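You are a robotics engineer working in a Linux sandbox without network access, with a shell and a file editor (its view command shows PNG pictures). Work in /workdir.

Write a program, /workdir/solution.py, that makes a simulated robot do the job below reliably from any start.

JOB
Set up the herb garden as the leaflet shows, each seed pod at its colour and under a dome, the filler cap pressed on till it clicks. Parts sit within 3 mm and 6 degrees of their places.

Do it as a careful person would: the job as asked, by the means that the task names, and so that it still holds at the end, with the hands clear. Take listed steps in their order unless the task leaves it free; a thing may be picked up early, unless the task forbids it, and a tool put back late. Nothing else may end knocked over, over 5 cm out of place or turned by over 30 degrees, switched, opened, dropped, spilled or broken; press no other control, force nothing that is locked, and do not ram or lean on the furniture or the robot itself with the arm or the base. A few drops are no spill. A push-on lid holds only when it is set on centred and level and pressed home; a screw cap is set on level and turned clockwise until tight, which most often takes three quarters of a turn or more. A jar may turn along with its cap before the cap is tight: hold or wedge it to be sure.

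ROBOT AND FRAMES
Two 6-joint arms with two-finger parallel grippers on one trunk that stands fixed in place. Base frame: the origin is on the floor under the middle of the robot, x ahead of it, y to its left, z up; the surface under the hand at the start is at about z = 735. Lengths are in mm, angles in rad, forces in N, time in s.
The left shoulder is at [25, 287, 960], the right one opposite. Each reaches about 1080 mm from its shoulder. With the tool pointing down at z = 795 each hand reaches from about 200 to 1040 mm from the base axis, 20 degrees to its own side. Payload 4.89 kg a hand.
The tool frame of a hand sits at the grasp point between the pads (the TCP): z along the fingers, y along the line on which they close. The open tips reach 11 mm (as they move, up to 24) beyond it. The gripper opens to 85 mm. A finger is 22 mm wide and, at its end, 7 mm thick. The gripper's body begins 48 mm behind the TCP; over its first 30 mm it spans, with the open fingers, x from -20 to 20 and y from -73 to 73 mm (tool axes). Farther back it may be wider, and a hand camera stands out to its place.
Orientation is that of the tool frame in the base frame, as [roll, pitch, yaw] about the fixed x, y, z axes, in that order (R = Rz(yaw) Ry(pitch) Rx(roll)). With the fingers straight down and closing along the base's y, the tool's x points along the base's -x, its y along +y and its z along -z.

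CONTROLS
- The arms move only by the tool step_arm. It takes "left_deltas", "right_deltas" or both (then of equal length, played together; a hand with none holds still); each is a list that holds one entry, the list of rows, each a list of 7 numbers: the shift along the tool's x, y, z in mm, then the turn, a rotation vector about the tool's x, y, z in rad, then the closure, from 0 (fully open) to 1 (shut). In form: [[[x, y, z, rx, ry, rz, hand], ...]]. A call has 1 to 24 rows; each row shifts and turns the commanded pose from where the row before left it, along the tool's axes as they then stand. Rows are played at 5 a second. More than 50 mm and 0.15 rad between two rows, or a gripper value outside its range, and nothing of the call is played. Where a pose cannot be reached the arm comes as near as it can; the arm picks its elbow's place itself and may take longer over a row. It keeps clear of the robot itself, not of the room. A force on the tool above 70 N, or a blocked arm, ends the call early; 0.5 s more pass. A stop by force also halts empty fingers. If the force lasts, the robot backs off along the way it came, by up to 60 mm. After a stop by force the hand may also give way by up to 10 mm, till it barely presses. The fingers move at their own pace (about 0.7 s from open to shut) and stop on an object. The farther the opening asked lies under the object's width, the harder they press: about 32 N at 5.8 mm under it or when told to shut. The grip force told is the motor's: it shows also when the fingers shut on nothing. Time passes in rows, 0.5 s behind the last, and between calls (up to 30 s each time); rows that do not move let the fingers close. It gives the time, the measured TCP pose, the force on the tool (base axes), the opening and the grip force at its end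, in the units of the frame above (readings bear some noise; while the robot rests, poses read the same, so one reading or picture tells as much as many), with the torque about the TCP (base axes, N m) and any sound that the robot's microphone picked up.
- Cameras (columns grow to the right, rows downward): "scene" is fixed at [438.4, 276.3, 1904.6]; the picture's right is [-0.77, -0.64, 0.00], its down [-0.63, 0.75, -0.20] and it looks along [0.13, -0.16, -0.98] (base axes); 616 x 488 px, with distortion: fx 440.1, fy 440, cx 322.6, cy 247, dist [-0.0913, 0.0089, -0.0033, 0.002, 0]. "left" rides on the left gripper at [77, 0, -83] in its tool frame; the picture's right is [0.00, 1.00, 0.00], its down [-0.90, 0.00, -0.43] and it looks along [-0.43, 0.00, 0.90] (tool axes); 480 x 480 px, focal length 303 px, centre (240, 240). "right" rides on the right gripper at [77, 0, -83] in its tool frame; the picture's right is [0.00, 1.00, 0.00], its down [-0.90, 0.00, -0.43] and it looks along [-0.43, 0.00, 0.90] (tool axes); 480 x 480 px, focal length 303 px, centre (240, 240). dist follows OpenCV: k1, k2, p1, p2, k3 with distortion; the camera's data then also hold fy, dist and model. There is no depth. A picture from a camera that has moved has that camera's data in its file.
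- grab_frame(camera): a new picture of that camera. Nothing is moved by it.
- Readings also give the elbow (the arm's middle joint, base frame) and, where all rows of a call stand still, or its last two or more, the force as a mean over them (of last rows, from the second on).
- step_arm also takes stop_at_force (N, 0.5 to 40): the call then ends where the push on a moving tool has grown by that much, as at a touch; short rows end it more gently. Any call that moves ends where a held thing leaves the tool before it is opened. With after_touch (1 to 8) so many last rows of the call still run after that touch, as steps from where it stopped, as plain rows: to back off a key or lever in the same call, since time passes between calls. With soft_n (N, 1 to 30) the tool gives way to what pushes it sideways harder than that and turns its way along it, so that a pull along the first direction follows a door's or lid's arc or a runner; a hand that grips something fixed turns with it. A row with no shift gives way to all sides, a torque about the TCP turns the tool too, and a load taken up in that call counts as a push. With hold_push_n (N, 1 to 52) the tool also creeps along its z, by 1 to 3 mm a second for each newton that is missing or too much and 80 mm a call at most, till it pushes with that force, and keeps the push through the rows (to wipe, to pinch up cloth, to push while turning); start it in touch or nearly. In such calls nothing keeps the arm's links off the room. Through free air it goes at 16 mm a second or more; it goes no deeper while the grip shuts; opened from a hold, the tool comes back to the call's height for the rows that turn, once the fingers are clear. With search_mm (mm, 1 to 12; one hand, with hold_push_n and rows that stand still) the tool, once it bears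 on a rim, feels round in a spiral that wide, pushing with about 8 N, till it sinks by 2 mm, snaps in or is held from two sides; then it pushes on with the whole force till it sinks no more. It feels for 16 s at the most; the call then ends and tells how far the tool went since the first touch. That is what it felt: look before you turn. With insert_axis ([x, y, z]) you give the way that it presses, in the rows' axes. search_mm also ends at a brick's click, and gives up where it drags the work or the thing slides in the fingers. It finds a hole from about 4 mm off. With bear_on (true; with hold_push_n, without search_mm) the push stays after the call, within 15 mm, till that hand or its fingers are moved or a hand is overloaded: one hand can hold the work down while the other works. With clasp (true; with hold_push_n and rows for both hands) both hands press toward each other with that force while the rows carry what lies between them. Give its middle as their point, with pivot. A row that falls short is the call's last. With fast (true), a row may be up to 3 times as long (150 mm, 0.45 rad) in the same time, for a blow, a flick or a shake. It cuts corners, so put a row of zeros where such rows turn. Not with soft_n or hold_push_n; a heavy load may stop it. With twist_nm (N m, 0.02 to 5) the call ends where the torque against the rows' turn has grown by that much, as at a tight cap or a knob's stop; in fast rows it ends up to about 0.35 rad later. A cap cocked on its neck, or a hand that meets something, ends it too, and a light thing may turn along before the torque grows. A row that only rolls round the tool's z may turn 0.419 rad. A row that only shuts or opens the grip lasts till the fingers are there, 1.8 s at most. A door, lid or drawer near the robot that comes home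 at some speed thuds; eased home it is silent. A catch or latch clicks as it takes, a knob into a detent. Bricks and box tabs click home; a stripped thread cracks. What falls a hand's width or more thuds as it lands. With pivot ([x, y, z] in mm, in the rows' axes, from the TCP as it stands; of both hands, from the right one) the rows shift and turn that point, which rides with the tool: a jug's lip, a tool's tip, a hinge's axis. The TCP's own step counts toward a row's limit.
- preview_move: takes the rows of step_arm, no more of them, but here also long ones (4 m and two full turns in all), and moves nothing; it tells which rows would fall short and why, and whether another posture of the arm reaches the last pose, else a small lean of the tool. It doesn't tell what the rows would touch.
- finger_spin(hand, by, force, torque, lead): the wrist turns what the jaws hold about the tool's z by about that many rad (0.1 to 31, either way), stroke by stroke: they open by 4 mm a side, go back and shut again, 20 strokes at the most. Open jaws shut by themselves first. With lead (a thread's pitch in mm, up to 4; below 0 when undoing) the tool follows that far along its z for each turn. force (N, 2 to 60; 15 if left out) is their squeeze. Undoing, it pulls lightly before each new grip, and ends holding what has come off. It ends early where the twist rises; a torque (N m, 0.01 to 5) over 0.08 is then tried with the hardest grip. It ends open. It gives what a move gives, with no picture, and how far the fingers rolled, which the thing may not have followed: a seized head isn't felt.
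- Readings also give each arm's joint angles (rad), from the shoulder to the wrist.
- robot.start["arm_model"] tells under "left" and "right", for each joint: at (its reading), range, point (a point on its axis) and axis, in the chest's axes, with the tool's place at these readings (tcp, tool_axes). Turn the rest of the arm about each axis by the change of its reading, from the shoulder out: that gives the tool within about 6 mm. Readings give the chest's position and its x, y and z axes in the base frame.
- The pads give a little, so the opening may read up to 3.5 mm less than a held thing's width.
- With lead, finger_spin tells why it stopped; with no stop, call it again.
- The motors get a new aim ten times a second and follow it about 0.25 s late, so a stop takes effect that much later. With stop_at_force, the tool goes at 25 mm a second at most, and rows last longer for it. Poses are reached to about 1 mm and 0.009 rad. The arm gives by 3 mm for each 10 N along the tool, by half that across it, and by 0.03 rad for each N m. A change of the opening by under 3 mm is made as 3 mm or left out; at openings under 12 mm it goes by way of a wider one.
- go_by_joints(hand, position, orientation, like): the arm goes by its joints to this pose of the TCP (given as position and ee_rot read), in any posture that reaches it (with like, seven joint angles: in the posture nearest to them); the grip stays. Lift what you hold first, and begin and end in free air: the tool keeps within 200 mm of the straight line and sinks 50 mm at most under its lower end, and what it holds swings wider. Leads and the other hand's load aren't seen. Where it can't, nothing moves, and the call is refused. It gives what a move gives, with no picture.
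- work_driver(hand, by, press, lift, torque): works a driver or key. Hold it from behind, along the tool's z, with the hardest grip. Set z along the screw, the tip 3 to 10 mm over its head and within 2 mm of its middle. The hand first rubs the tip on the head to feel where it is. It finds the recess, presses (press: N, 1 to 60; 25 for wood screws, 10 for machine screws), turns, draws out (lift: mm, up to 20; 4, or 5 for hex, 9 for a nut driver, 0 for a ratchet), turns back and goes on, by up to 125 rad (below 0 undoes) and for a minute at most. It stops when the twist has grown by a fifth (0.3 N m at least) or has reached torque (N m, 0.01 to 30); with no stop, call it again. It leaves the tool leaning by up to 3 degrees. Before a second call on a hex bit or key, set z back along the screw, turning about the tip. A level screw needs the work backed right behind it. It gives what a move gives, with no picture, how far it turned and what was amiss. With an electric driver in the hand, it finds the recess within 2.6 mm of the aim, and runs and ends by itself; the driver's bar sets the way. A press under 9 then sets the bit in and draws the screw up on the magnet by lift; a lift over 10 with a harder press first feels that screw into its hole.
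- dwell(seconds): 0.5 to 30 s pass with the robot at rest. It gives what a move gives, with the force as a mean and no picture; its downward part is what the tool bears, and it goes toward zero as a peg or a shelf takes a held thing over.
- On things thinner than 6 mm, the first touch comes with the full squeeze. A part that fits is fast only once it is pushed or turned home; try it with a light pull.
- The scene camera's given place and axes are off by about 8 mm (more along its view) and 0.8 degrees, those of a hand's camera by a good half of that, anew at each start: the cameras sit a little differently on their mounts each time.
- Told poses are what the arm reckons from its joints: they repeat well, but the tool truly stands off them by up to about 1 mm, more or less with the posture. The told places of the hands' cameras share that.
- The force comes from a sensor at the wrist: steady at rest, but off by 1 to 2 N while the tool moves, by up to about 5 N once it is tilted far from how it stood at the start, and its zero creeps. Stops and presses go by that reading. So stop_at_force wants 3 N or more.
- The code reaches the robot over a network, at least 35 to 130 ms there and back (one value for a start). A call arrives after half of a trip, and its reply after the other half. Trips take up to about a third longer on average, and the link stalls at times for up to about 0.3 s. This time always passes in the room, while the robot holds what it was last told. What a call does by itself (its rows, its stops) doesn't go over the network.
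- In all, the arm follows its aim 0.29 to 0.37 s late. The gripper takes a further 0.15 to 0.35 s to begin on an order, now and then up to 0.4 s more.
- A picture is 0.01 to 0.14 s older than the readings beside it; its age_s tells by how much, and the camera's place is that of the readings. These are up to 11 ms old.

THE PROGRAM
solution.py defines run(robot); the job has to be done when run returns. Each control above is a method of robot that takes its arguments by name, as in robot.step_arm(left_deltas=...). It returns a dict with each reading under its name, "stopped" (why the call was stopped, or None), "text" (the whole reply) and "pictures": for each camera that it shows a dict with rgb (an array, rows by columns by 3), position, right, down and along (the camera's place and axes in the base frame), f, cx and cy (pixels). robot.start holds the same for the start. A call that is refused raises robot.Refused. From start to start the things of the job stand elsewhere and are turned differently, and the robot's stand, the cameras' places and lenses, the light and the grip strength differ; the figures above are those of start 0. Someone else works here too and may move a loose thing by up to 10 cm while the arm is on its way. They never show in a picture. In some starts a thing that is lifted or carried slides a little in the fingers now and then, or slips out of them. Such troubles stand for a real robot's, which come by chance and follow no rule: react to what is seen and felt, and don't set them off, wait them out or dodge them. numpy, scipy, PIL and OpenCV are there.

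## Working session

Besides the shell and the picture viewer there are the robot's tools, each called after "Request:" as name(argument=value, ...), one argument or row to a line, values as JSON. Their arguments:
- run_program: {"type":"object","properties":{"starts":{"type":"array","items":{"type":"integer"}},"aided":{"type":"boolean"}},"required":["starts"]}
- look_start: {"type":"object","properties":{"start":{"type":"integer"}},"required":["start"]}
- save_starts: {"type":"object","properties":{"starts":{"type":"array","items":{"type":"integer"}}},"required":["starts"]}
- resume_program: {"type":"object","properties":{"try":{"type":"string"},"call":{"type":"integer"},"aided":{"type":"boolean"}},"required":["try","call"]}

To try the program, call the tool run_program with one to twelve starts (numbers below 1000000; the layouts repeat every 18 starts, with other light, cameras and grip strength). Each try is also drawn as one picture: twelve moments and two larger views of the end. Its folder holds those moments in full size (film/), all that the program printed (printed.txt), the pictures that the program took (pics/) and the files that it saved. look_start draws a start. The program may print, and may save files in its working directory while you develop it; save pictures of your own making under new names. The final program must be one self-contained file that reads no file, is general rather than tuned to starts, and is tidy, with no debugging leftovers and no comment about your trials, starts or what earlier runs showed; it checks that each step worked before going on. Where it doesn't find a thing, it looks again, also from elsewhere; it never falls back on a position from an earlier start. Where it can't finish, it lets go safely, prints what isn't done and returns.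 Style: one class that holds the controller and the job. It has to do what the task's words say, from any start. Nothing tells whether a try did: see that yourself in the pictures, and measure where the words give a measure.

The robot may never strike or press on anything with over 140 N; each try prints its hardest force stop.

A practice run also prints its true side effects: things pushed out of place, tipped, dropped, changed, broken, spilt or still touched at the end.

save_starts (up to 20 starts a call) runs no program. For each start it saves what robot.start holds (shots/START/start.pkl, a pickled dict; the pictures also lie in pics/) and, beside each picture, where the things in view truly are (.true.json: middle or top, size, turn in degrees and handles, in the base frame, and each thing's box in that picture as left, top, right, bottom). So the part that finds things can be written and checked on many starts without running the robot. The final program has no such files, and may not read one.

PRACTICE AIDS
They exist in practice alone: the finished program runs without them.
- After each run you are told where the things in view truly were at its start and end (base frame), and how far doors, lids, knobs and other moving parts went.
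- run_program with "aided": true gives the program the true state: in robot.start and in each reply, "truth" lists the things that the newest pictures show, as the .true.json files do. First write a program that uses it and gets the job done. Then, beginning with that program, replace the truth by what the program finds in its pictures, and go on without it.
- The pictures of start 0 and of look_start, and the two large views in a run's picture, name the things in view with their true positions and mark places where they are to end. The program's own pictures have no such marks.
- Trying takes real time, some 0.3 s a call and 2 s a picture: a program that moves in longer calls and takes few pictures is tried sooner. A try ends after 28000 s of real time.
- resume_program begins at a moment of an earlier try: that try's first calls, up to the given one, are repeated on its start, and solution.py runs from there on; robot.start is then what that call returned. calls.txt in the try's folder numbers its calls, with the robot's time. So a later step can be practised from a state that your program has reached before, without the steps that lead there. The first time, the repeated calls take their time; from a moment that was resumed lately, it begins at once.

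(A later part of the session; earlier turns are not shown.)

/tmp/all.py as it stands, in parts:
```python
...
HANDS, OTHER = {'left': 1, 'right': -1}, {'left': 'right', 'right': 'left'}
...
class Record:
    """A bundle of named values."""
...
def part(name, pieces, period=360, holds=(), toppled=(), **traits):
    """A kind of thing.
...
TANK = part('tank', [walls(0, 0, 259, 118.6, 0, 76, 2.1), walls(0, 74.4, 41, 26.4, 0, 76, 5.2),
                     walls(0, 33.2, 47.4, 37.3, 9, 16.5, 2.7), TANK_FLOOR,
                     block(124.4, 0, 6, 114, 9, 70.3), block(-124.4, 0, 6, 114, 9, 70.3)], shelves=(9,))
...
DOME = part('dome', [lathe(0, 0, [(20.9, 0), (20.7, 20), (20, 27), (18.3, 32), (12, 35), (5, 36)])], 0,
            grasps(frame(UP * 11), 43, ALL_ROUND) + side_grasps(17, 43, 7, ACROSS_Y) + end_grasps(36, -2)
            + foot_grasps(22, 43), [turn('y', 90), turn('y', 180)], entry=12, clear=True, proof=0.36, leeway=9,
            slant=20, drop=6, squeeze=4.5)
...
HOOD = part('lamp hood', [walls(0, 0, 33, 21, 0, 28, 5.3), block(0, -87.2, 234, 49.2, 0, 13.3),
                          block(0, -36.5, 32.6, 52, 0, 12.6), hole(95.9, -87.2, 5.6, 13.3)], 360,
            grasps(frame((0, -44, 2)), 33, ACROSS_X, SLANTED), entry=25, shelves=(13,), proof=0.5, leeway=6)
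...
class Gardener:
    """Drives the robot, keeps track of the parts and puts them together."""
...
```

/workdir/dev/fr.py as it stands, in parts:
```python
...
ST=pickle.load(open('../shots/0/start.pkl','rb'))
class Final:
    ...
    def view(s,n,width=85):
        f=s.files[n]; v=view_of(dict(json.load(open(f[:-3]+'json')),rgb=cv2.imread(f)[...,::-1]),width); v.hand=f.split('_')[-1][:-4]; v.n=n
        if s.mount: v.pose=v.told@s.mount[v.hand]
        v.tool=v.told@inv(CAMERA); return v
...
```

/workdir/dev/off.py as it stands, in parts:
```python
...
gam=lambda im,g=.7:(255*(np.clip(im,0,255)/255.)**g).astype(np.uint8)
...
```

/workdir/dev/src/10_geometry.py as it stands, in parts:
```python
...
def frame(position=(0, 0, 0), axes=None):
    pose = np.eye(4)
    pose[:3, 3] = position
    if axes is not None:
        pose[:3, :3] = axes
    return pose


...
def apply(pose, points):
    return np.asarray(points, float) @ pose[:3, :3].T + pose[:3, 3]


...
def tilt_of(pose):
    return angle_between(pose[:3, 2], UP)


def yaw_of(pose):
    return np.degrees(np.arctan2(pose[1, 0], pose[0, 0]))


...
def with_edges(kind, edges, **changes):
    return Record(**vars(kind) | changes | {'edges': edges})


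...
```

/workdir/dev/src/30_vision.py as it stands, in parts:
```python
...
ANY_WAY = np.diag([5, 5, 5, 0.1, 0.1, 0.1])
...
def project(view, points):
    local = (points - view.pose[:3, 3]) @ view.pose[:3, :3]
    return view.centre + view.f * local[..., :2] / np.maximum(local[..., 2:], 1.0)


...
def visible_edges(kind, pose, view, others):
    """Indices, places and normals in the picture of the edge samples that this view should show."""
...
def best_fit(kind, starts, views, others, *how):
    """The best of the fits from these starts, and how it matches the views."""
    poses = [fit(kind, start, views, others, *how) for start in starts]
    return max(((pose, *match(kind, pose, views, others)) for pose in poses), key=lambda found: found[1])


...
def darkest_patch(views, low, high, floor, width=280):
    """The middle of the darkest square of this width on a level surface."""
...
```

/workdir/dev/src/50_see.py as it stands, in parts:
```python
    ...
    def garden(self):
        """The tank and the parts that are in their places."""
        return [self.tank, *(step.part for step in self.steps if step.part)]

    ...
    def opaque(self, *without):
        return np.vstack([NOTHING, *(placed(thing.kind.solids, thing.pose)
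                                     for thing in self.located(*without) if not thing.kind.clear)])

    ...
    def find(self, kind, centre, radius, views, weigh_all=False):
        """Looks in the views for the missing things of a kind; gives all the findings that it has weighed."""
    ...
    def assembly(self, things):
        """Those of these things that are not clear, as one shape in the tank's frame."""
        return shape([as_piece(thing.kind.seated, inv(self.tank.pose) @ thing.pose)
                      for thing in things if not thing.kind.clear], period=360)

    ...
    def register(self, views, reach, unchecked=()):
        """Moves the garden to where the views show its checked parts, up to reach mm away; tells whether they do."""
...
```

Request:
run_program(
  starts=[79,80,81,82,83,84,85,86,87,88],
)

```text
start 79: the program ran to its end; ended at 901 s after 424 calls; force stops 0; side effects: none; picture: runs/046_start79/film.png
truly, at the start (base frame, mm): herb garden tank middle [422.0, 5.0, 773.0], turned 179.0 degrees; water pump middle [352.0, 308.0, 761.0], turned -90.0 degrees; planting deck middle [559.0, 310.0, 751.0], turned -90.0 degrees; net pot middle [327.0, 431.0, 765.0], turned 95.0 degrees; basil seed pod middle [420.0, -381.0, 769.0], turned -93.0 degrees; sprouting dome middle [366.0, -220.0, 757.0], turned -93.0 degrees; net pot middle [440.0, 362.0, 765.0], turned -89.0 degrees; chives seed pod middle [428.0, -223.0, 769.0], turned -93.0 degrees; sprouting dome middle [327.0, -271.0, 757.0], turned -93.0 degrees; net pot middle [442.0, 309.0, 765.0], turned -90.0 degrees; dill seed pod middle [422.0, -329.0, 769.0], turned -93.0 degrees; sprouting dome middle [361.0, -325.0, 757.0], turned -93.0 degrees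; net pot middle [442.0, 256.0, 765.0], turned -90.0 degrees; mint seed pod middle [417.0, -434.0, 769.0], turned -93.0 degrees; sprouting dome middle [322.0, -376.0, 757.0], turned -93.0 degrees; net pot middle [383.0, 214.0, 765.0], turned 86.0 degrees
truly, at the end (base frame, mm): herb garden tank middle [421.0, -5.0, 773.0], turned 176.0 degrees; planting deck middle [422.0, 7.0, 817.0], turned 176.0 degrees; net pot middle [327.0, 26.0, 797.0], turned 43.0 degrees; sprouting dome middle [326.0, 27.0, 829.0], turned -96.0 degrees; lamp post middle [416.0, -66.0, 857.0], turned -4.0 degrees; grow lamp hood middle [420.0, -14.0, 940.0], turned 176.0 degrees; filler cap middle [419.0, -30.0, 826.0], turned 79.0 degrees
The herb garden is set up.

start 80: the program ran to its end; ended at 906 s after 431 calls; force stops 0; side effects: none; picture: runs/046_start80/film.png
truly, at the start (base frame, mm): herb garden tank middle [371.0, 142.0, 773.0], turned -102.0 degrees; water pump middle [318.0, 467.0, 761.0], turned 149.0 degrees; planting deck middle [542.0, 445.0, 751.0], turned -90.0 degrees; net pot middle [425.0, 551.0, 765.0], turned -90.0 degrees; basil seed pod middle [432.0, -221.0, 769.0], turned -87.0 degrees; sprouting dome middle [362.0, -66.0, 757.0], turned -87.0 degrees; net pot middle [425.0, 498.0, 765.0], turned -90.0 degrees; chives seed pod middle [423.0, -63.0, 769.0], turned -87.0 degrees; sprouting dome middle [328.0, -121.0, 757.0], turned -87.0 degrees; net pot middle [425.0, 445.0, 765.0], turned -90.0 degrees; dill seed pod middle [429.0, -168.0, 769.0], turned -87.0 degrees; sprouting dome middle [367.0, -172.0, 757.0], turned -87.0 degrees; net pot middle [332.0, 325.0, 765.0], turned 18.0 degrees; mint seed pod middle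 [434.0, -274.0, 769.0], turned -87.0 degrees; sprouting dome middle [334.0, -226.0, 757.0], turned -87.0 degrees; net pot middle [425.0, 339.0, 765.0], turned -90.0 degrees
truly, at the end (base frame, mm): herb garden tank middle [371.0, 142.0, 773.0], turned -102.0 degrees; planting deck middle [359.0, 145.0, 817.0], turned -102.0 degrees; net pot middle [367.0, 241.0, 797.0], turned 170.0 degrees; basil seed pod middle [367.0, 240.0, 805.0], turned -37.0 degrees; sprouting dome middle [347.0, 146.0, 829.0], turned -87.0 degrees; net pot middle [337.0, 100.0, 797.0], turned 140.0 degrees; chives seed pod middle [357.0, 193.0, 805.0], turned -69.0 degrees; sprouting dome middle [356.0, 193.0, 829.0], turned -17.0 degrees; net pot middle [347.0, 147.0, 797.0], turned -163.0 degrees; dill seed pod middle [347.0, 147.0, 805.0], turned -98.0 degrees; sprouting dome middle [327.0, 51.0, 829.0], turned -36.0 degrees; net pot middle [357.0, 194.0, 797.0], turned -7.0 degrees; mint seed pod middle [337.0, 98.0, 805.0], turned -39.0 degrees; sprouting dome middle [367.0, 241.0, 829.0], turned -52.0 degrees; net pot middle [328.0, 52.0, 797.0], turned 166.0 degrees; chilli seed pod middle [329.0, 53.0, 805.0], turned 38.0 degrees
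The herb garden is set up.

start 81: the program ran to its end; ended at 910 s after 444 calls; force stops 0; side effects: none; picture: runs/046_start81/film.png
truly, at the start (base frame, mm): herb garden tank middle [622.0, 46.0, 773.0], turned -84.0 degrees; water pump middle [517.0, 337.0, 761.0], turned -87.0 degrees; planting deck middle [687.0, 369.0, 751.0], turned -84.0 degrees; net pot middle [439.0, 464.0, 765.0], turned -48.0 degrees; basil seed pod middle [573.0, -321.0, 769.0], turned -85.0 degrees; sprouting dome middle [497.0, -169.0, 757.0], turned -85.0 degrees; net pot middle [565.0, 409.0, 765.0], turned -84.0 degrees; chives seed pod middle [559.0, -164.0, 769.0], turned -85.0 degrees; sprouting dome middle [466.0, -225.0, 757.0], turned -85.0 degrees; net pot middle [571.0, 356.0, 765.0], turned -84.0 degrees; dill seed pod middle [599.0, -278.0, 769.0], turned 70.0 degrees; sprouting dome middle [507.0, -274.0, 757.0], turned -85.0 degrees; net pot middle [469.0, 226.0, 765.0], turned 21.0 degrees; mint seed pod middle [666.0, -414.0, 765.0], turned 142.0 degrees; sprouting dome middle [475.0, -330.0, 757.0], turned -85.0 degrees; net pot middle [582.0, 251.0, 765.0], turned -84.0 degrees
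truly, at the end (base frame, mm): herb garden tank middle [622.0, 46.0, 773.0], turned -84.0 degrees; planting deck middle [609.0, 45.0, 817.0], turned -84.0 degrees; net pot middle [607.0, -52.0, 797.0], turned -148.0 degrees; basil seed pod middle [586.0, 140.0, 805.0], turned -18.0 degrees; sprouting dome middle [587.0, 139.0, 829.0], turned -20.0 degrees; net pot middle [592.0, 91.0, 797.0], turned 162.0 degrees; chives seed pod middle [592.0, 92.0, 805.0], turned -20.0 degrees; sprouting dome middle [597.0, 43.0, 829.0], turned -122.0 degrees; net pot middle [602.0, -4.0, 797.0], turned -153.0 degrees; dill seed pod middle [597.0, 44.0, 805.0], turned 106.0 degrees; sprouting dome middle [607.0, -53.0, 829.0], turned 2.0 degrees; net pot middle [587.0, 139.0, 797.0], turned -35.0 degrees; mint seed pod middle [602.0, -4.0, 805.0], turned -136.0 degrees; sprouting dome middle [602.0, -5.0, 829.0], turned -22.0 degrees; net pot middle [597.0, 43.0, 797.0], turned -106.0 degrees; chilli seed pod middle [606.0, -53.0, 805.0], turned -11.0 degrees
The herb garden is set up.

start 82: the program ran to its end; ended at 997 s after 469 calls; force stops 0; side effects: none; picture: runs/046_start82/film.png
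truly, at the start (base frame, mm): herb garden tank middle [411.0, -22.0, 773.0], turned -89.0 degrees; water pump middle [255.0, 325.0, 761.0], turned -79.0 degrees; planting deck middle [468.0, 283.0, 751.0], turned -91.0 degrees; net pot middle [354.0, 391.0, 765.0], turned -91.0 degrees; basil seed pod middle [370.0, -383.0, 769.0], turned -88.0 degrees; sprouting dome middle [303.0, -226.0, 757.0], turned -88.0 degrees; net pot middle [353.0, 339.0, 765.0], turned -91.0 degrees; chives seed pod middle [365.0, -224.0, 769.0], turned -88.0 degrees; sprouting dome middle [269.0, -280.0, 757.0], turned -88.0 degrees; net pot middle [351.0, 286.0, 765.0], turned -91.0 degrees; dill seed pod middle [400.0, -322.0, 769.0], turned -83.0 degrees; sprouting dome middle [307.0, -332.0, 757.0], turned -88.0 degrees; net pot middle [279.0, 249.0, 765.0], turned -80.0 degrees; mint seed pod middle [372.0, -435.0, 769.0], turned -88.0 degrees; sprouting dome middle [272.0, -386.0, 757.0], turned -88.0 degrees; net pot middle [349.0, 180.0, 765.0], turned -91.0 degrees
truly, at the end (base frame, mm): herb garden tank middle [411.0, -22.0, 773.0], turned -89.0 degrees; planting deck middle [397.0, -22.0, 817.0], turned -89.0 degrees; net pot middle [387.0, -118.0, 797.0], turned -166.0 degrees; basil seed pod middle [383.0, 72.0, 805.0], turned -28.0 degrees; sprouting dome middle [384.0, -23.0, 829.0], turned -72.0 degrees; net pot middle [384.0, -22.0, 797.0], turned -49.0 degrees; chives seed pod middle [383.0, 26.0, 805.0], turned -3.0 degrees; sprouting dome middle [382.0, 25.0, 829.0], turned -10.0 degrees; net pot middle [382.0, 26.0, 797.0], turned -125.0 degrees; dill seed pod middle [385.0, -23.0, 805.0], turned -36.0 degrees; sprouting dome middle [386.0, -69.0, 829.0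], turned -27.0 degrees; net pot middle [386.0, -70.0, 797.0], turned -108.0 degrees; mint seed pod middle [387.0, -70.0, 805.0], turned -27.0 degrees; sprouting dome middle [388.0, -117.0, 829.0], turned -14.0 degrees; net pot middle [383.0, 73.0, 797.0], turned -146.0 degrees; chilli seed pod middle [388.0, -118.0, 805.0], turned -27.0 degrees
The herb garden is set up.

start 83: the program ran to its end; ended at 950 s after 434 calls; force stops 0; side effects: none; picture: runs/046_start83/film.png
truly, at the start (base frame, mm): herb garden tank middle [480.0, 140.0, 773.0], turned -90.0 degrees; water pump middle [336.0, 472.0, 761.0], turned -80.0 degrees; planting deck middle [548.0, 437.0, 751.0], turned -91.0 degrees; net pot middle [433.0, 545.0, 765.0], turned -91.0 degrees; basil seed pod middle [414.0, -238.0, 769.0], turned -87.0 degrees; sprouting dome middle [345.0, -83.0, 757.0], turned -87.0 degrees; net pot middle [432.0, 493.0, 765.0], turned -91.0 degrees; chives seed pod middle [438.0, -83.0, 769.0], turned -142.0 degrees; sprouting dome middle [312.0, -137.0, 757.0], turned -87.0 degrees; net pot middle [352.0, 411.0, 765.0], turned 113.0 degrees; dill seed pod middle [412.0, -186.0, 769.0], turned -87.0 degrees; sprouting dome middle [350.0, -188.0, 757.0], turned -87.0 degrees; net pot middle [429.0, 387.0, 765.0], turned -91.0 degrees; mint seed pod middle [417.0, -291.0, 769.0], turned -87.0 degrees; sprouting dome middle [316.0, -243.0, 757.0], turned -87.0 degrees; net pot middle [391.0, 314.0, 765.0], turned 79.0 degrees
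truly, at the end (base frame, mm): herb garden tank middle [480.0, 140.0, 773.0], turned -90.0 degrees; planting deck middle [467.0, 140.0, 817.0], turned -90.0 degrees; net pot middle [456.0, 140.0, 797.0], turned -162.0 degrees; basil seed pod middle [454.0, 235.0, 805.0], turned -26.0 degrees; sprouting dome middle [454.0, 44.0, 829.0], turned -56.0 degrees; net pot middle [455.0, 91.0, 797.0], turned 180.0 degrees; chives seed pod middle [457.0, 188.0, 805.0], turned -112.0 degrees; sprouting dome middle [456.0, 140.0, 829.0], turned -118.0 degrees; net pot middle [456.0, 188.0, 797.0], turned 50.0 degrees; dill seed pod middle [455.0, 140.0, 805.0], turned -88.0 degrees; sprouting dome middle [456.0, 234.0, 829.0], turned -28.0 degrees; net pot middle [455.0, 234.0, 797.0], turned 180.0 degrees; mint seed pod middle [455.0, 91.0, 805.0], turned -27.0 degrees; sprouting dome middle [455.0, 91.0, 829.0], turned -39.0 degrees; net pot middle [454.0, 43.0, 797.0], turned 16.0 degrees; chilli seed pod middle [453.0, 44.0, 805.0], turned -43.0 degrees
The herb garden is set up.

start 84: the program ran to its end; ended at 992 s after 464 calls; force stops 0; side effects: none; picture: runs/046_start84/film.png
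truly, at the start (base frame, mm): herb garden tank middle [722.0, 37.0, 773.0], turned -91.0 degrees; water pump middle [596.0, 329.0, 761.0], turned -86.0 degrees; planting deck middle [779.0, 355.0, 751.0], turned -88.0 degrees; net pot middle [659.0, 457.0, 765.0], turned -88.0 degrees; basil seed pod middle [670.0, -318.0, 769.0], turned -90.0 degrees; sprouting dome middle [608.0, -159.0, 757.0], turned -90.0 degrees; net pot middle [660.0, 404.0, 765.0], turned -88.0 degrees; chives seed pod middle [670.0, -159.0, 769.0], turned -90.0 degrees; sprouting dome middle [572.0, -212.0, 757.0], turned -90.0 degrees; net pot middle [662.0, 350.0, 765.0], turned -89.0 degrees; dill seed pod middle [670.0, -265.0, 769.0], turned -90.0 degrees; sprouting dome middle [608.0, -265.0, 757.0], turned -90.0 degrees; net pot middle [664.0, 298.0, 765.0], turned -88.0 degrees; mint seed pod middle [670.0, -371.0, 769.0], turned -90.0 degrees; sprouting dome middle [572.0, -318.0, 757.0], turned -90.0 degrees; net pot middle [631.0, 238.0, 765.0], turned 176.0 degrees
truly, at the end (base frame, mm): herb garden tank middle [722.0, 37.0, 773.0], turned -91.0 degrees; planting deck middle [709.0, 37.0, 817.0], turned -91.0 degrees; net pot middle [697.0, 37.0, 797.0], turned -162.0 degrees; basil seed pod middle [699.0, 132.0, 805.0], turned -30.0 degrees; sprouting dome middle [697.0, -13.0, 829.0], turned -31.0 degrees; net pot middle [696.0, -59.0, 797.0], turned -177.0 degrees; chives seed pod middle [697.0, 84.0, 805.0], turned -32.0 degrees; sprouting dome middle [697.0, 37.0, 829.0], turned 150.0 degrees; net pot middle [698.0, 132.0, 797.0], turned 136.0 degrees; dill seed pod middle [697.0, 37.0, 805.0], turned -46.0 degrees; sprouting dome middle [697.0, 83.0, 829.0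], turned -16.0 degrees; net pot middle [696.0, -12.0, 797.0], turned 152.0 degrees; mint seed pod middle [696.0, -12.0, 805.0], turned -32.0 degrees; sprouting dome middle [696.0, -60.0, 829.0], turned -18.0 degrees; net pot middle [697.0, 84.0, 797.0], turned 118.0 degrees; chilli seed pod middle [696.0, -60.0, 805.0], turned -30.0 degrees
The herb garden is set up.

start 85: the program ran to its end; ended at 894 s after 430 calls; force stops 0; side effects: none; picture: runs/046_start85/film.png
truly, at the start (base frame, mm): herb garden tank middle [589.0, 36.0, 773.0], turned -92.0 degrees; water pump middle [527.0, 377.0, 761.0], turned -36.0 degrees; planting deck middle [718.0, 335.0, 751.0], turned -91.0 degrees; net pot middle [604.0, 443.0, 765.0], turned -91.0 degrees; basil seed pod middle [570.0, -324.0, 769.0], turned -87.0 degrees; sprouting dome middle [500.0, -168.0, 757.0], turned -87.0 degrees; net pot middle [602.0, 390.0, 765.0], turned -91.0 degrees; chives seed pod middle [562.0, -166.0, 769.0], turned -87.0 degrees; sprouting dome middle [467.0, -223.0, 757.0], turned -87.0 degrees; net pot middle [601.0, 337.0, 765.0], turned -91.0 degrees; dill seed pod middle [567.0, -271.0, 769.0], turned -87.0 degrees; sprouting dome middle [505.0, -274.0, 757.0], turned -87.0 degrees; net pot middle [600.0, 285.0, 765.0], turned -91.0 degrees; mint seed pod middle [572.0, -377.0, 769.0], turned -87.0 degrees; sprouting dome middle [472.0, -328.0, 757.0], turned -87.0 degrees; net pot middle [599.0, 232.0, 765.0], turned -91.0 degrees
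truly, at the end (base frame, mm): herb garden tank middle [589.0, 36.0, 773.0], turned -92.0 degrees; planting deck middle [576.0, 36.0, 817.0], turned -92.0 degrees; net pot middle [567.0, 131.0, 797.0], turned 175.0 degrees; basil seed pod middle [566.0, 131.0, 805.0], turned -29.0 degrees; sprouting dome middle [561.0, -62.0, 829.0], turned -46.0 degrees; net pot middle [563.0, -13.0, 797.0], turned 148.0 degrees; chives seed pod middle [566.0, 84.0, 805.0], turned -28.0 degrees; sprouting dome middle [564.0, 35.0, 829.0], turned -120.0 degrees; net pot middle [566.0, 83.0, 797.0], turned 156.0 degrees; dill seed pod middle [565.0, 36.0, 805.0], turned -43.0 degrees; sprouting dome middle [566.0, 83.0, 829.0], turned -14.0 degrees; net pot middle [561.0, -61.0, 797.0], turned 177.0 degrees; mint seed pod middle [564.0, -13.0, 805.0], turned -30.0 degrees; sprouting dome middle [563.0, -13.0, 829.0], turned -13.0 degrees; net pot middle [564.0, 36.0, 797.0], turned -161.0 degrees; chilli seed pod middle [562.0, -61.0, 805.0], turned -29.0 degrees
The herb garden is set up.

start 86: the program ran to its end; ended at 1005 s after 459 calls; force stops 0; side effects: none; picture: runs/046_start86/film.png
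truly, at the start (base frame, mm): herb garden tank middle [461.0, 91.0, 773.0], turned -94.0 degrees; water pump middle [367.0, 429.0, 761.0], turned -116.0 degrees; planting deck middle [558.0, 389.0, 751.0], turned -94.0 degrees; net pot middle [449.0, 503.0, 765.0], turned -94.0 degrees; basil seed pod middle [415.0, -286.0, 769.0], turned -90.0 degrees; sprouting dome middle [353.0, -127.0, 757.0], turned -90.0 degrees; net pot middle [445.0, 450.0, 765.0], turned -94.0 degrees; chives seed pod middle [446.0, -123.0, 769.0], turned -83.0 degrees; sprouting dome middle [317.0, -180.0, 757.0], turned -90.0 degrees; net pot middle [441.0, 397.0, 765.0], turned -94.0 degrees; dill seed pod middle [415.0, -233.0, 769.0], turned -90.0 degrees; sprouting dome middle [353.0, -233.0, 757.0], turned -90.0 degrees; net pot middle [437.0, 345.0, 765.0], turned -94.0 degrees; mint seed pod middle [414.0, -338.0, 769.0], turned -90.0 degrees; sprouting dome middle [317.0, -285.0, 757.0], turned -90.0 degrees; net pot middle [433.0, 292.0, 765.0], turned -94.0 degrees
truly, at the end (base frame, mm): herb garden tank middle [461.0, 90.0, 773.0], turned -94.0 degrees; planting deck middle [448.0, 90.0, 817.0], turned -94.0 degrees; net pot middle [429.0, -5.0, 797.0], turned 156.0 degrees; basil seed pod middle [442.0, 187.0, 805.0], turned -35.0 degrees; sprouting dome middle [439.0, 138.0, 829.0], turned -51.0 degrees; net pot middle [439.0, 138.0, 797.0], turned 145.0 degrees; chives seed pod middle [438.0, 139.0, 805.0], turned -45.0 degrees; sprouting dome middle [436.0, 91.0, 829.0], turned -125.0 degrees; net pot middle [432.0, 42.0, 797.0], turned 143.0 degrees; dill seed pod middle [437.0, 90.0, 805.0], turned -49.0 degrees; sprouting dome middle [441.0, 185.0, 829.0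], turned -34.0 degrees; net pot middle [442.0, 186.0, 797.0], turned 156.0 degrees; mint seed pod middle [432.0, 42.0, 805.0], turned -34.0 degrees; sprouting dome middle [429.0, -5.0, 829.0], turned -34.0 degrees; net pot middle [436.0, 91.0, 797.0], turned -158.0 degrees; chilli seed pod middle [428.0, -5.0, 805.0], turned -49.0 degrees
The herb garden is set up.

start 87: the program ran to its end; ended at 1001 s after 458 calls; force stops 0; side effects: none; picture: runs/046_start87/film.png
truly, at the start (base frame, mm): herb garden tank middle [435.0, -63.0, 773.0], turned -81.0 degrees; water pump middle [303.0, 237.0, 761.0], turned -77.0 degrees; planting deck middle [537.0, 263.0, 751.0], turned -89.0 degrees; net pot middle [370.0, 380.0, 765.0], turned -168.0 degrees; basil seed pod middle [413.0, -418.0, 769.0], turned -91.0 degrees; sprouting dome middle [353.0, -259.0, 757.0], turned -91.0 degrees; net pot middle [419.0, 314.0, 765.0], turned -89.0 degrees; chives seed pod middle [415.0, -260.0, 769.0], turned -91.0 degrees; sprouting dome middle [317.0, -311.0, 757.0], turned -91.0 degrees; net pot middle [357.0, 243.0, 765.0], turned 4.0 degrees; dill seed pod middle [414.0, -366.0, 769.0], turned -91.0 degrees; sprouting dome middle [352.0, -365.0, 757.0], turned -91.0 degrees; net pot middle [420.0, 208.0, 765.0], turned -89.0 degrees; mint seed pod middle [412.0, -471.0, 769.0], turned -91.0 degrees; sprouting dome middle [315.0, -417.0, 757.0], turned -91.0 degrees; net pot middle [421.0, 155.0, 765.0], turned -89.0 degrees
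truly, at the end (base frame, mm): herb garden tank middle [435.0, -64.0, 773.0], turned -81.0 degrees; planting deck middle [422.0, -66.0, 817.0], turned -81.0 degrees; net pot middle [418.0, -114.0, 797.0], turned 142.0 degrees; basil seed pod middle [395.0, 27.0, 805.0], turned -7.0 degrees; sprouting dome middle [410.0, -68.0, 829.0], turned -53.0 degrees; net pot middle [411.0, -68.0, 797.0], turned -108.0 degrees; chives seed pod middle [403.0, -20.0, 805.0], turned -23.0 degrees; sprouting dome middle [418.0, -114.0, 829.0], turned -21.0 degrees; net pot middle [403.0, -21.0, 797.0], turned -33.0 degrees; dill seed pod middle [412.0, -68.0, 805.0], turned -36.0 degrees; sprouting dome middle [404.0, -21.0, 829.0], turned -16.0 degrees; net pot middle [395.0, 27.0, 797.0], turned -109.0 degrees; mint seed pod middle [419.0, -115.0, 805.0], turned 25.0 degrees; sprouting dome middle [425.0, -160.0, 829.0], turned -7.0 degrees; net pot middle [425.0, -161.0, 797.0], turned -137.0 degrees; chilli seed pod middle [426.0, -161.0, 805.0], turned -21.0 degrees
The herb garden is set up.

start 88: the program ran to its end; ended at 1053 s after 484 calls; force stops 0; side effects: none; picture: runs/046_start88/film.png
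truly, at the start (base frame, mm): herb garden tank middle [415.0, 91.0, 773.0], turned 101.0 degrees; water pump middle [383.0, 414.0, 761.0], turned 13.0 degrees; planting deck middle [554.0, 425.0, 751.0], turned -82.0 degrees; net pot middle [424.0, 513.0, 765.0], turned -82.0 degrees; basil seed pod middle [428.0, -277.0, 769.0], turned -90.0 degrees; sprouting dome middle [365.0, -119.0, 757.0], turned -90.0 degrees; net pot middle [322.0, 414.0, 765.0], turned 138.0 degrees; chives seed pod middle [427.0, -119.0, 769.0], turned -90.0 degrees; sprouting dome middle [330.0, -172.0, 757.0], turned -90.0 degrees; net pot middle [362.0, 503.0, 765.0], turned 134.0 degrees; dill seed pod middle [428.0, -224.0, 769.0], turned -90.0 degrees; sprouting dome middle [366.0, -225.0, 757.0], turned -90.0 degrees; net pot middle [446.0, 356.0, 765.0], turned -82.0 degrees; mint seed pod middle [460.0, -319.0, 769.0], turned -36.0 degrees; sprouting dome middle [330.0, -278.0, 757.0], turned -90.0 degrees; net pot middle [453.0, 304.0, 765.0], turned -82.0 degrees
truly, at the end (base frame, mm): herb garden tank middle [415.0, 91.0, 773.0], turned 101.0 degrees; planting deck middle [428.0, 93.0, 817.0], turned 101.0 degrees; net pot middle [458.0, 2.0, 797.0], turned 172.0 degrees; basil seed pod middle [458.0, 2.0, 805.0], turned -21.0 degrees; sprouting dome middle [440.0, 95.0, 829.0], turned -49.0 degrees; net pot middle [431.0, 142.0, 797.0], turned 24.0 degrees; chives seed pod middle [450.0, 48.0, 805.0], turned -63.0 degrees; sprouting dome middle [431.0, 142.0, 829.0], turned -4.0 degrees; net pot middle [440.0, 95.0, 797.0], turned 104.0 degrees; dill seed pod middle [440.0, 95.0, 805.0], turned -34.0 degrees; sprouting dome middle [422.0, 189.0, 829.0], turned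 -20.0 degrees; net pot middle [422.0, 189.0, 797.0], turned 155.0 degrees; mint seed pod middle [431.0, 142.0, 805.0], turned 37.0 degrees; sprouting dome middle [459.0, 2.0, 829.0], turned -30.0 degrees; net pot middle [450.0, 48.0, 797.0], turned 168.0 degrees; chilli seed pod middle [422.0, 188.0, 805.0], turned -32.0 degrees
The herb garden is set up.
```

```bash
cd /workdir/runs; ls 046_start79 046_start79/film; python - <<'E'
from PIL import Image
print(Image.open('046_start79/film.png').size)
E
```

```text
046_start79:
calls.txt
film
film.png
pics
printed.txt
solution.py

046_start79/film:
00_0s.png
01_26s.png
02_68s.png
03_125s.png
04_159s.png
05_201s.png
06_286s.png
07_358s.png
08_447s.png
09_556s.png
10_773s.png
11_901s.png
(1280, 1000)
```

View /workdir/runs/046_start79/film.png

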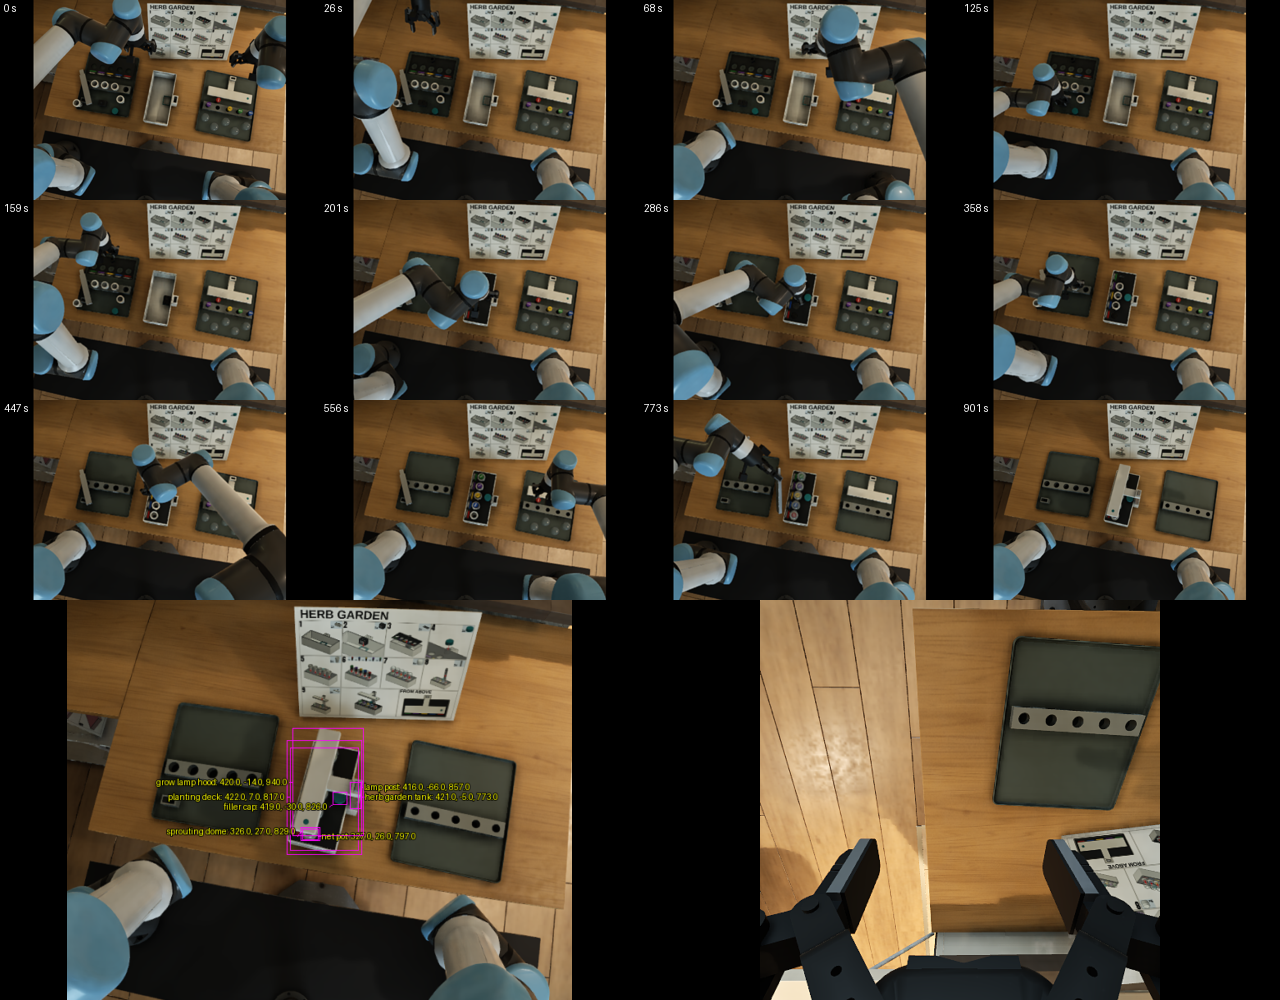

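```bash
cd /workdir/runs; cat > ../dev/ends.py <<'E'
import sys,glob,numpy as np,cv2
ims=[]
for d in sys.argv[2:]:
    im=cv2.imread(f'/workdir/runs/{d}/film.png')[600:1000,67:572]
    m=(im[...,0]>200)&(im[...,1]<90)&(im[...,2]>200); y=int(np.clip(np.nonzero(m)[0].mean()-115,0,170))
    c=cv2.resize(im[y:y+230],None,fx=1.8,fy=1.8,interpolation=cv2.INTER_CUBIC); cv2.putText(c,d[4:],(4,20),0,.7,(255,255,255),2); ims.append(c)
if len(ims)%2: ims.append(0*ims[0])
cv2.imwrite(sys.argv[1],np.vstack([np.hstack(ims[i:i+2]) for i in range(0,len(ims),2)]))
E
python ../dev/ends.py /tmp/a.png 046_start8{0,1,2,3}; python ../dev/ends.py /tmp/b.png 046_start8{4,5,6,7,8}
```

```text
(no output)
```

View /tmp/a.png

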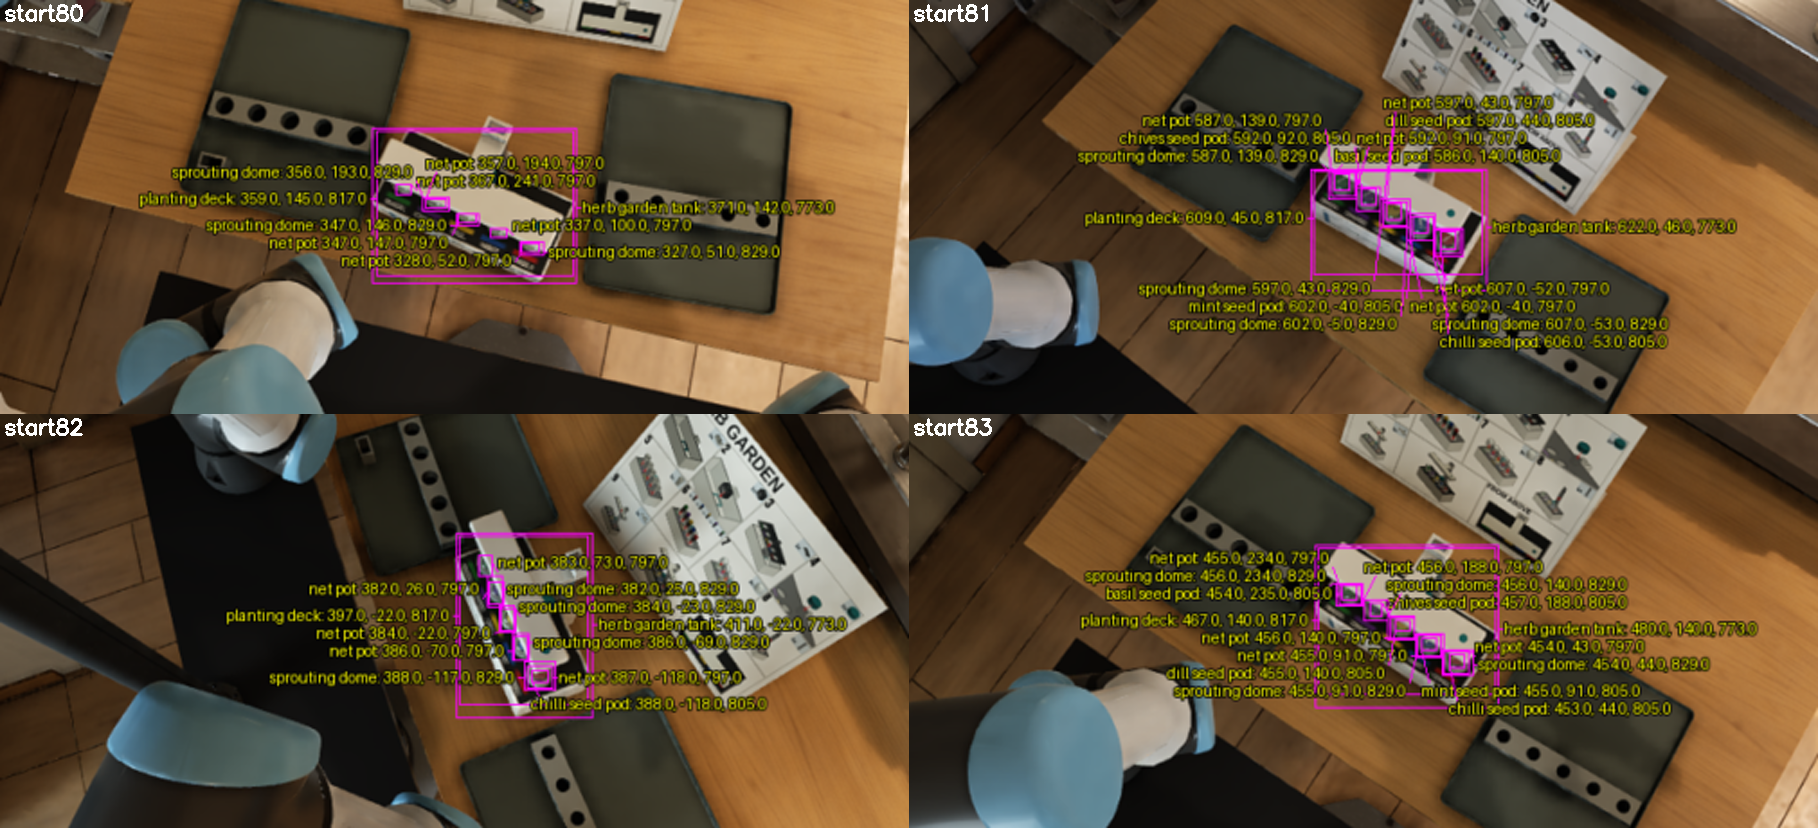

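View /tmp/b.png

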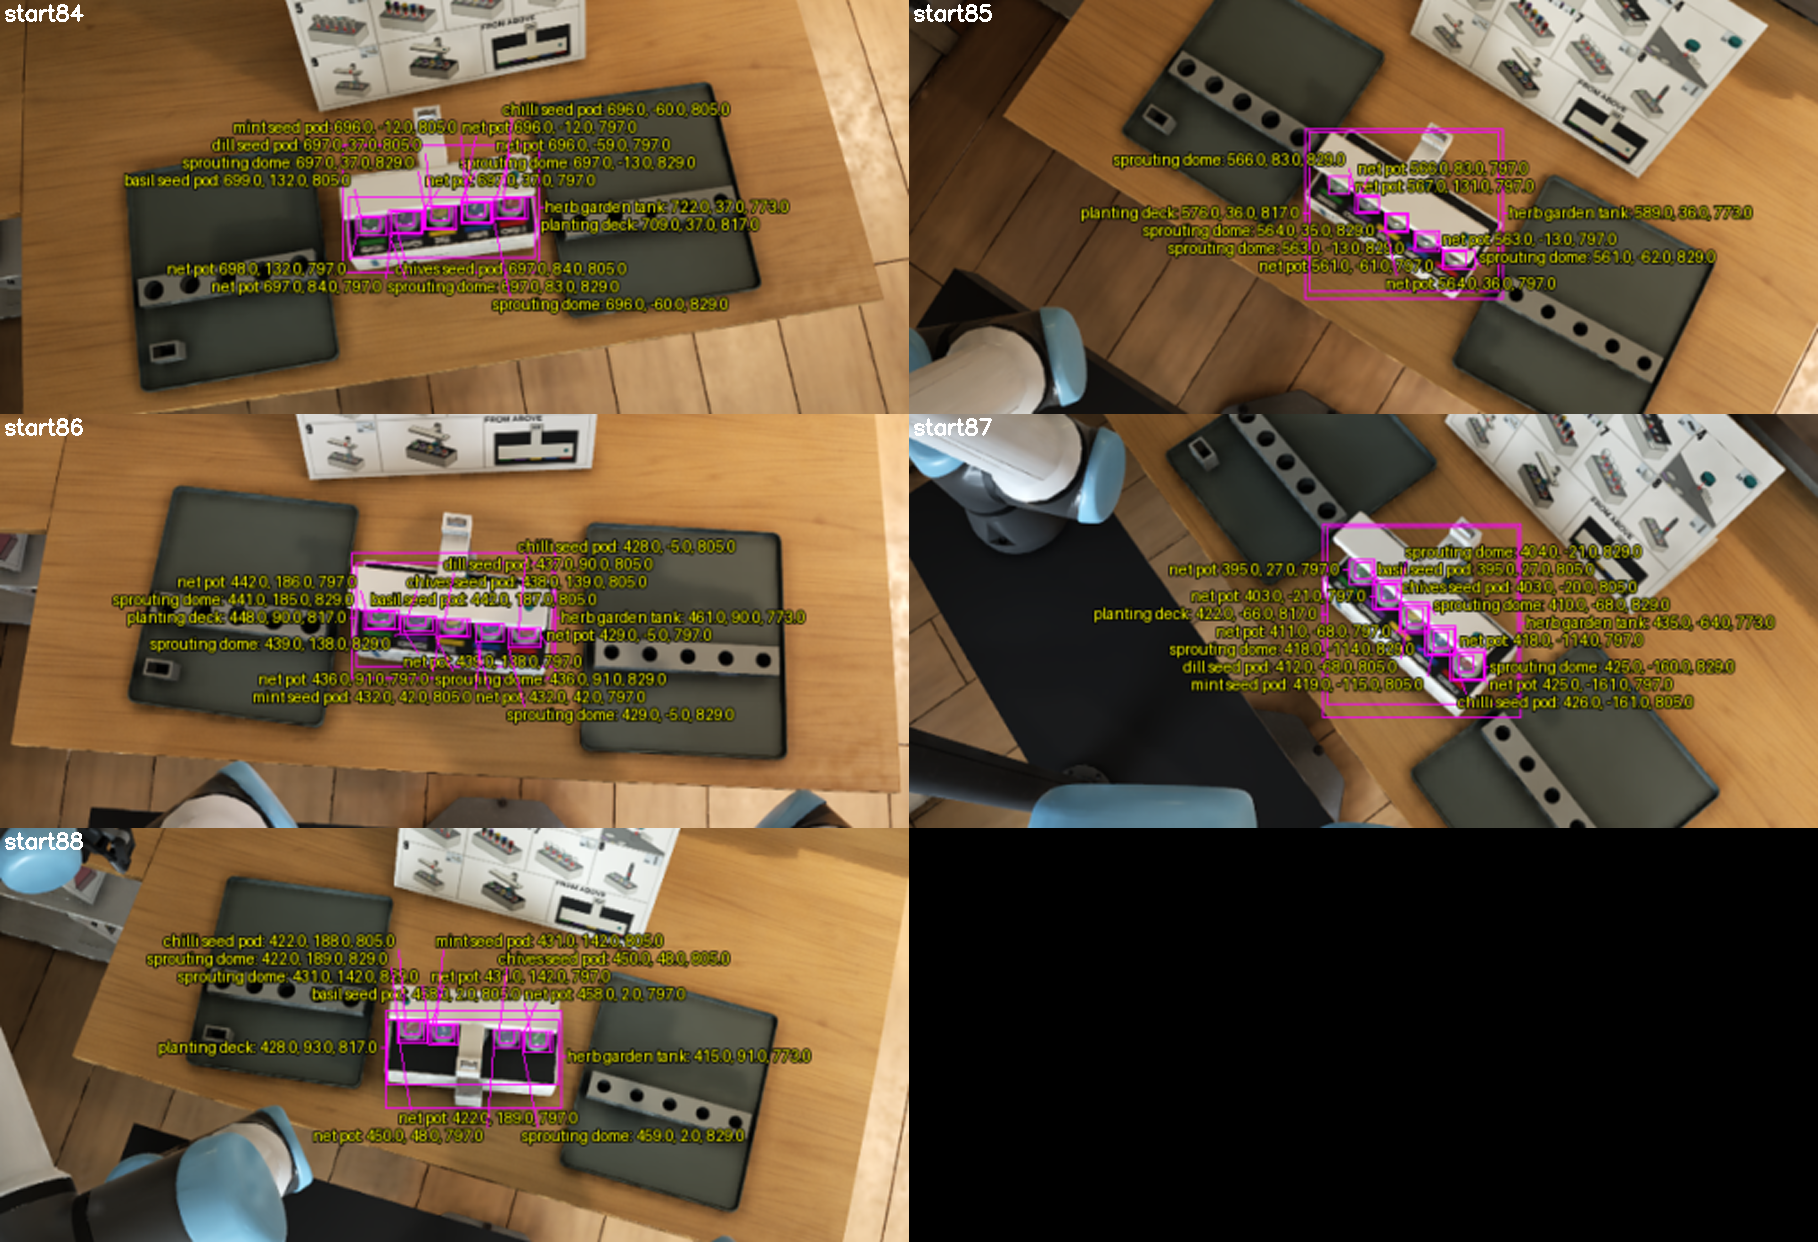

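```bash
cd /workdir/dev; cat > fin.py <<'E'
from fr import *
for name in sys.argv[1:]:
    R=Final(name); n=len(R.files); V=[R.view(i) for i in range(n-3,n)]; S=[R.view(i) for i in range(16)]
    G=Gardener(Record(start=ST)); c=sum(darkest_patch([v for v in S if v.hand==h][:2],(330,sg*320-230),(950,sg*320+230),735) for h,sg in HANDS.items())/2
    G.find(TANK,c,150,S)
    for s,t in zip(G.steps,G.things[4:]): s.part=t; t.pose=G.seat(s)
    G.register(V,18,[s.part for s in G.steps[-2:]]); out=[]
    for s in G.steps[-2:]:
        seat=G.seat(s); k=s.kind
        p,sc,ct=best_fit(k,[seat]+[frame(d)@seat for d in np.vstack([3*np.eye(3),-3*np.eye(3)])],V,G.opaque(s.part),ANY_WAY if k is HOOD else ANY_WAY[:,[0,1,3,4,5]])
        L=inv(seat)@p; out.append(f'{k.name} d={(apply(L,k.middle)-k.middle).round(1)} yaw {yaw_of(L):.1f} tilt {tilt_of(p):.1f} ({sc:.2f})')
    print(name,n,*out,flush=True)
    whole=G.assembly(G.garden()[:-2]); K=with_edges(whole,whole.edges.copy()); best=max(V,key=lambda v:sum(len(visible_edges(DOME,s.part.pose,v,G.opaque())[0]) for s in G.steps if s.kind is DOME))
    a=project(best,apply(G.tank.pose,whole.points)).clip(0,480); c=(a.min(0)+a.max(0))/2; s=480/((a.max(0)-a.min(0)).max()+10)
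    im=cv2.warpAffine(gam(best.rgb),np.array([[s,0,240-s*c[0]],[0,s,240-s*c[1]]]),(480,480),flags=cv2.INTER_CUBIC)[::-1,::-1,::-1].copy(); cv2.putText(im,name[4:],(4,20),0,.7,(255,255,255),2); cv2.imwrite(f'/tmp/f_{name}.png',im)
E
ls ../runs | grep ^046 | timeout 550 xargs -P2 -n5 python fin.py | sort; python - <<'E'
import cv2,glob,numpy as np
I=[cv2.imread(f) for f in sorted(glob.glob('/tmp/f_046*.png'))]; I+=[0*I[0]]*2
cv2.imwrite('/tmp/a.png',np.vstack([np.hstack(I[i:i+4]) for i in (0,4,8)]))
E
cat ../runs/046_start*/calls.txt | cut -d' ' -f4- | sort | uniq -c | sort -rn | head
```

```text
046_start79 138 lamp post d=[ 0.  -0.8  3. ] yaw -1.1 tilt 0.5 (0.68) lamp hood d=[-0.3 -1.6 -2.2] yaw -0.4 tilt 2.0 (0.62)
046_start80 144 lamp post d=[-3.2  0.5  3. ] yaw -0.3 tilt 2.1 (0.66) lamp hood d=[-0.7 -1.6 -2.2] yaw 0.0 tilt 1.8 (0.64)
046_start81 150 lamp post d=[-1.2  0.6  3. ] yaw -0.1 tilt 1.9 (0.78) lamp hood d=[-0.6 -1.3 -2.2] yaw -0.1 tilt 1.5 (0.63)
046_start82 153 lamp post d=[-0.5  1.  -0. ] yaw 0.2 tilt 1.6 (0.67) lamp hood d=[ 0.  -0.5 -1.1] yaw -0.1 tilt 2.0 (0.65)
046_start83 140 lamp post d=[-1.3 -0.6  3. ] yaw 0.1 tilt 1.4 (0.72) lamp hood d=[-0.4 -1.7 -2.1] yaw -0.1 tilt 1.9 (0.64)
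046_start84 152 lamp post d=[-1.4  0.  -0. ] yaw -0.4 tilt 0.6 (0.67) lamp hood d=[-0.7 -1.3 -2.2] yaw -0.1 tilt 1.2 (0.60)
046_start85 142 lamp post d=[-4.6  0.9 -3. ] yaw 0.4 tilt 1.3 (0.68) lamp hood d=[-1.9 -1.3 -2.1] yaw 0.0 tilt 1.7 (0.66)
046_start86 150 lamp post d=[-2.2 -0.2  0. ] yaw -0.6 tilt 1.2 (0.68) lamp hood d=[-1.9 -1.5 -1.3] yaw -0.1 tilt 2.1 (0.64)
046_start87 151 lamp post d=[-1.4  0.1  3. ] yaw 0.3 tilt 1.2 (0.65) lamp hood d=[-0.  -2.  -0.9] yaw -0.2 tilt 1.9 (0.67)
046_start88 159 lamp post d=[1.1 0.2 3. ] yaw -0.1 tilt 1.0 (0.66) lamp hood d=[ 0.  -1.  -0.8] yaw 0.0 tilt 2.1 (0.62)
   3018 step_arm
   1479 grab_frame
```

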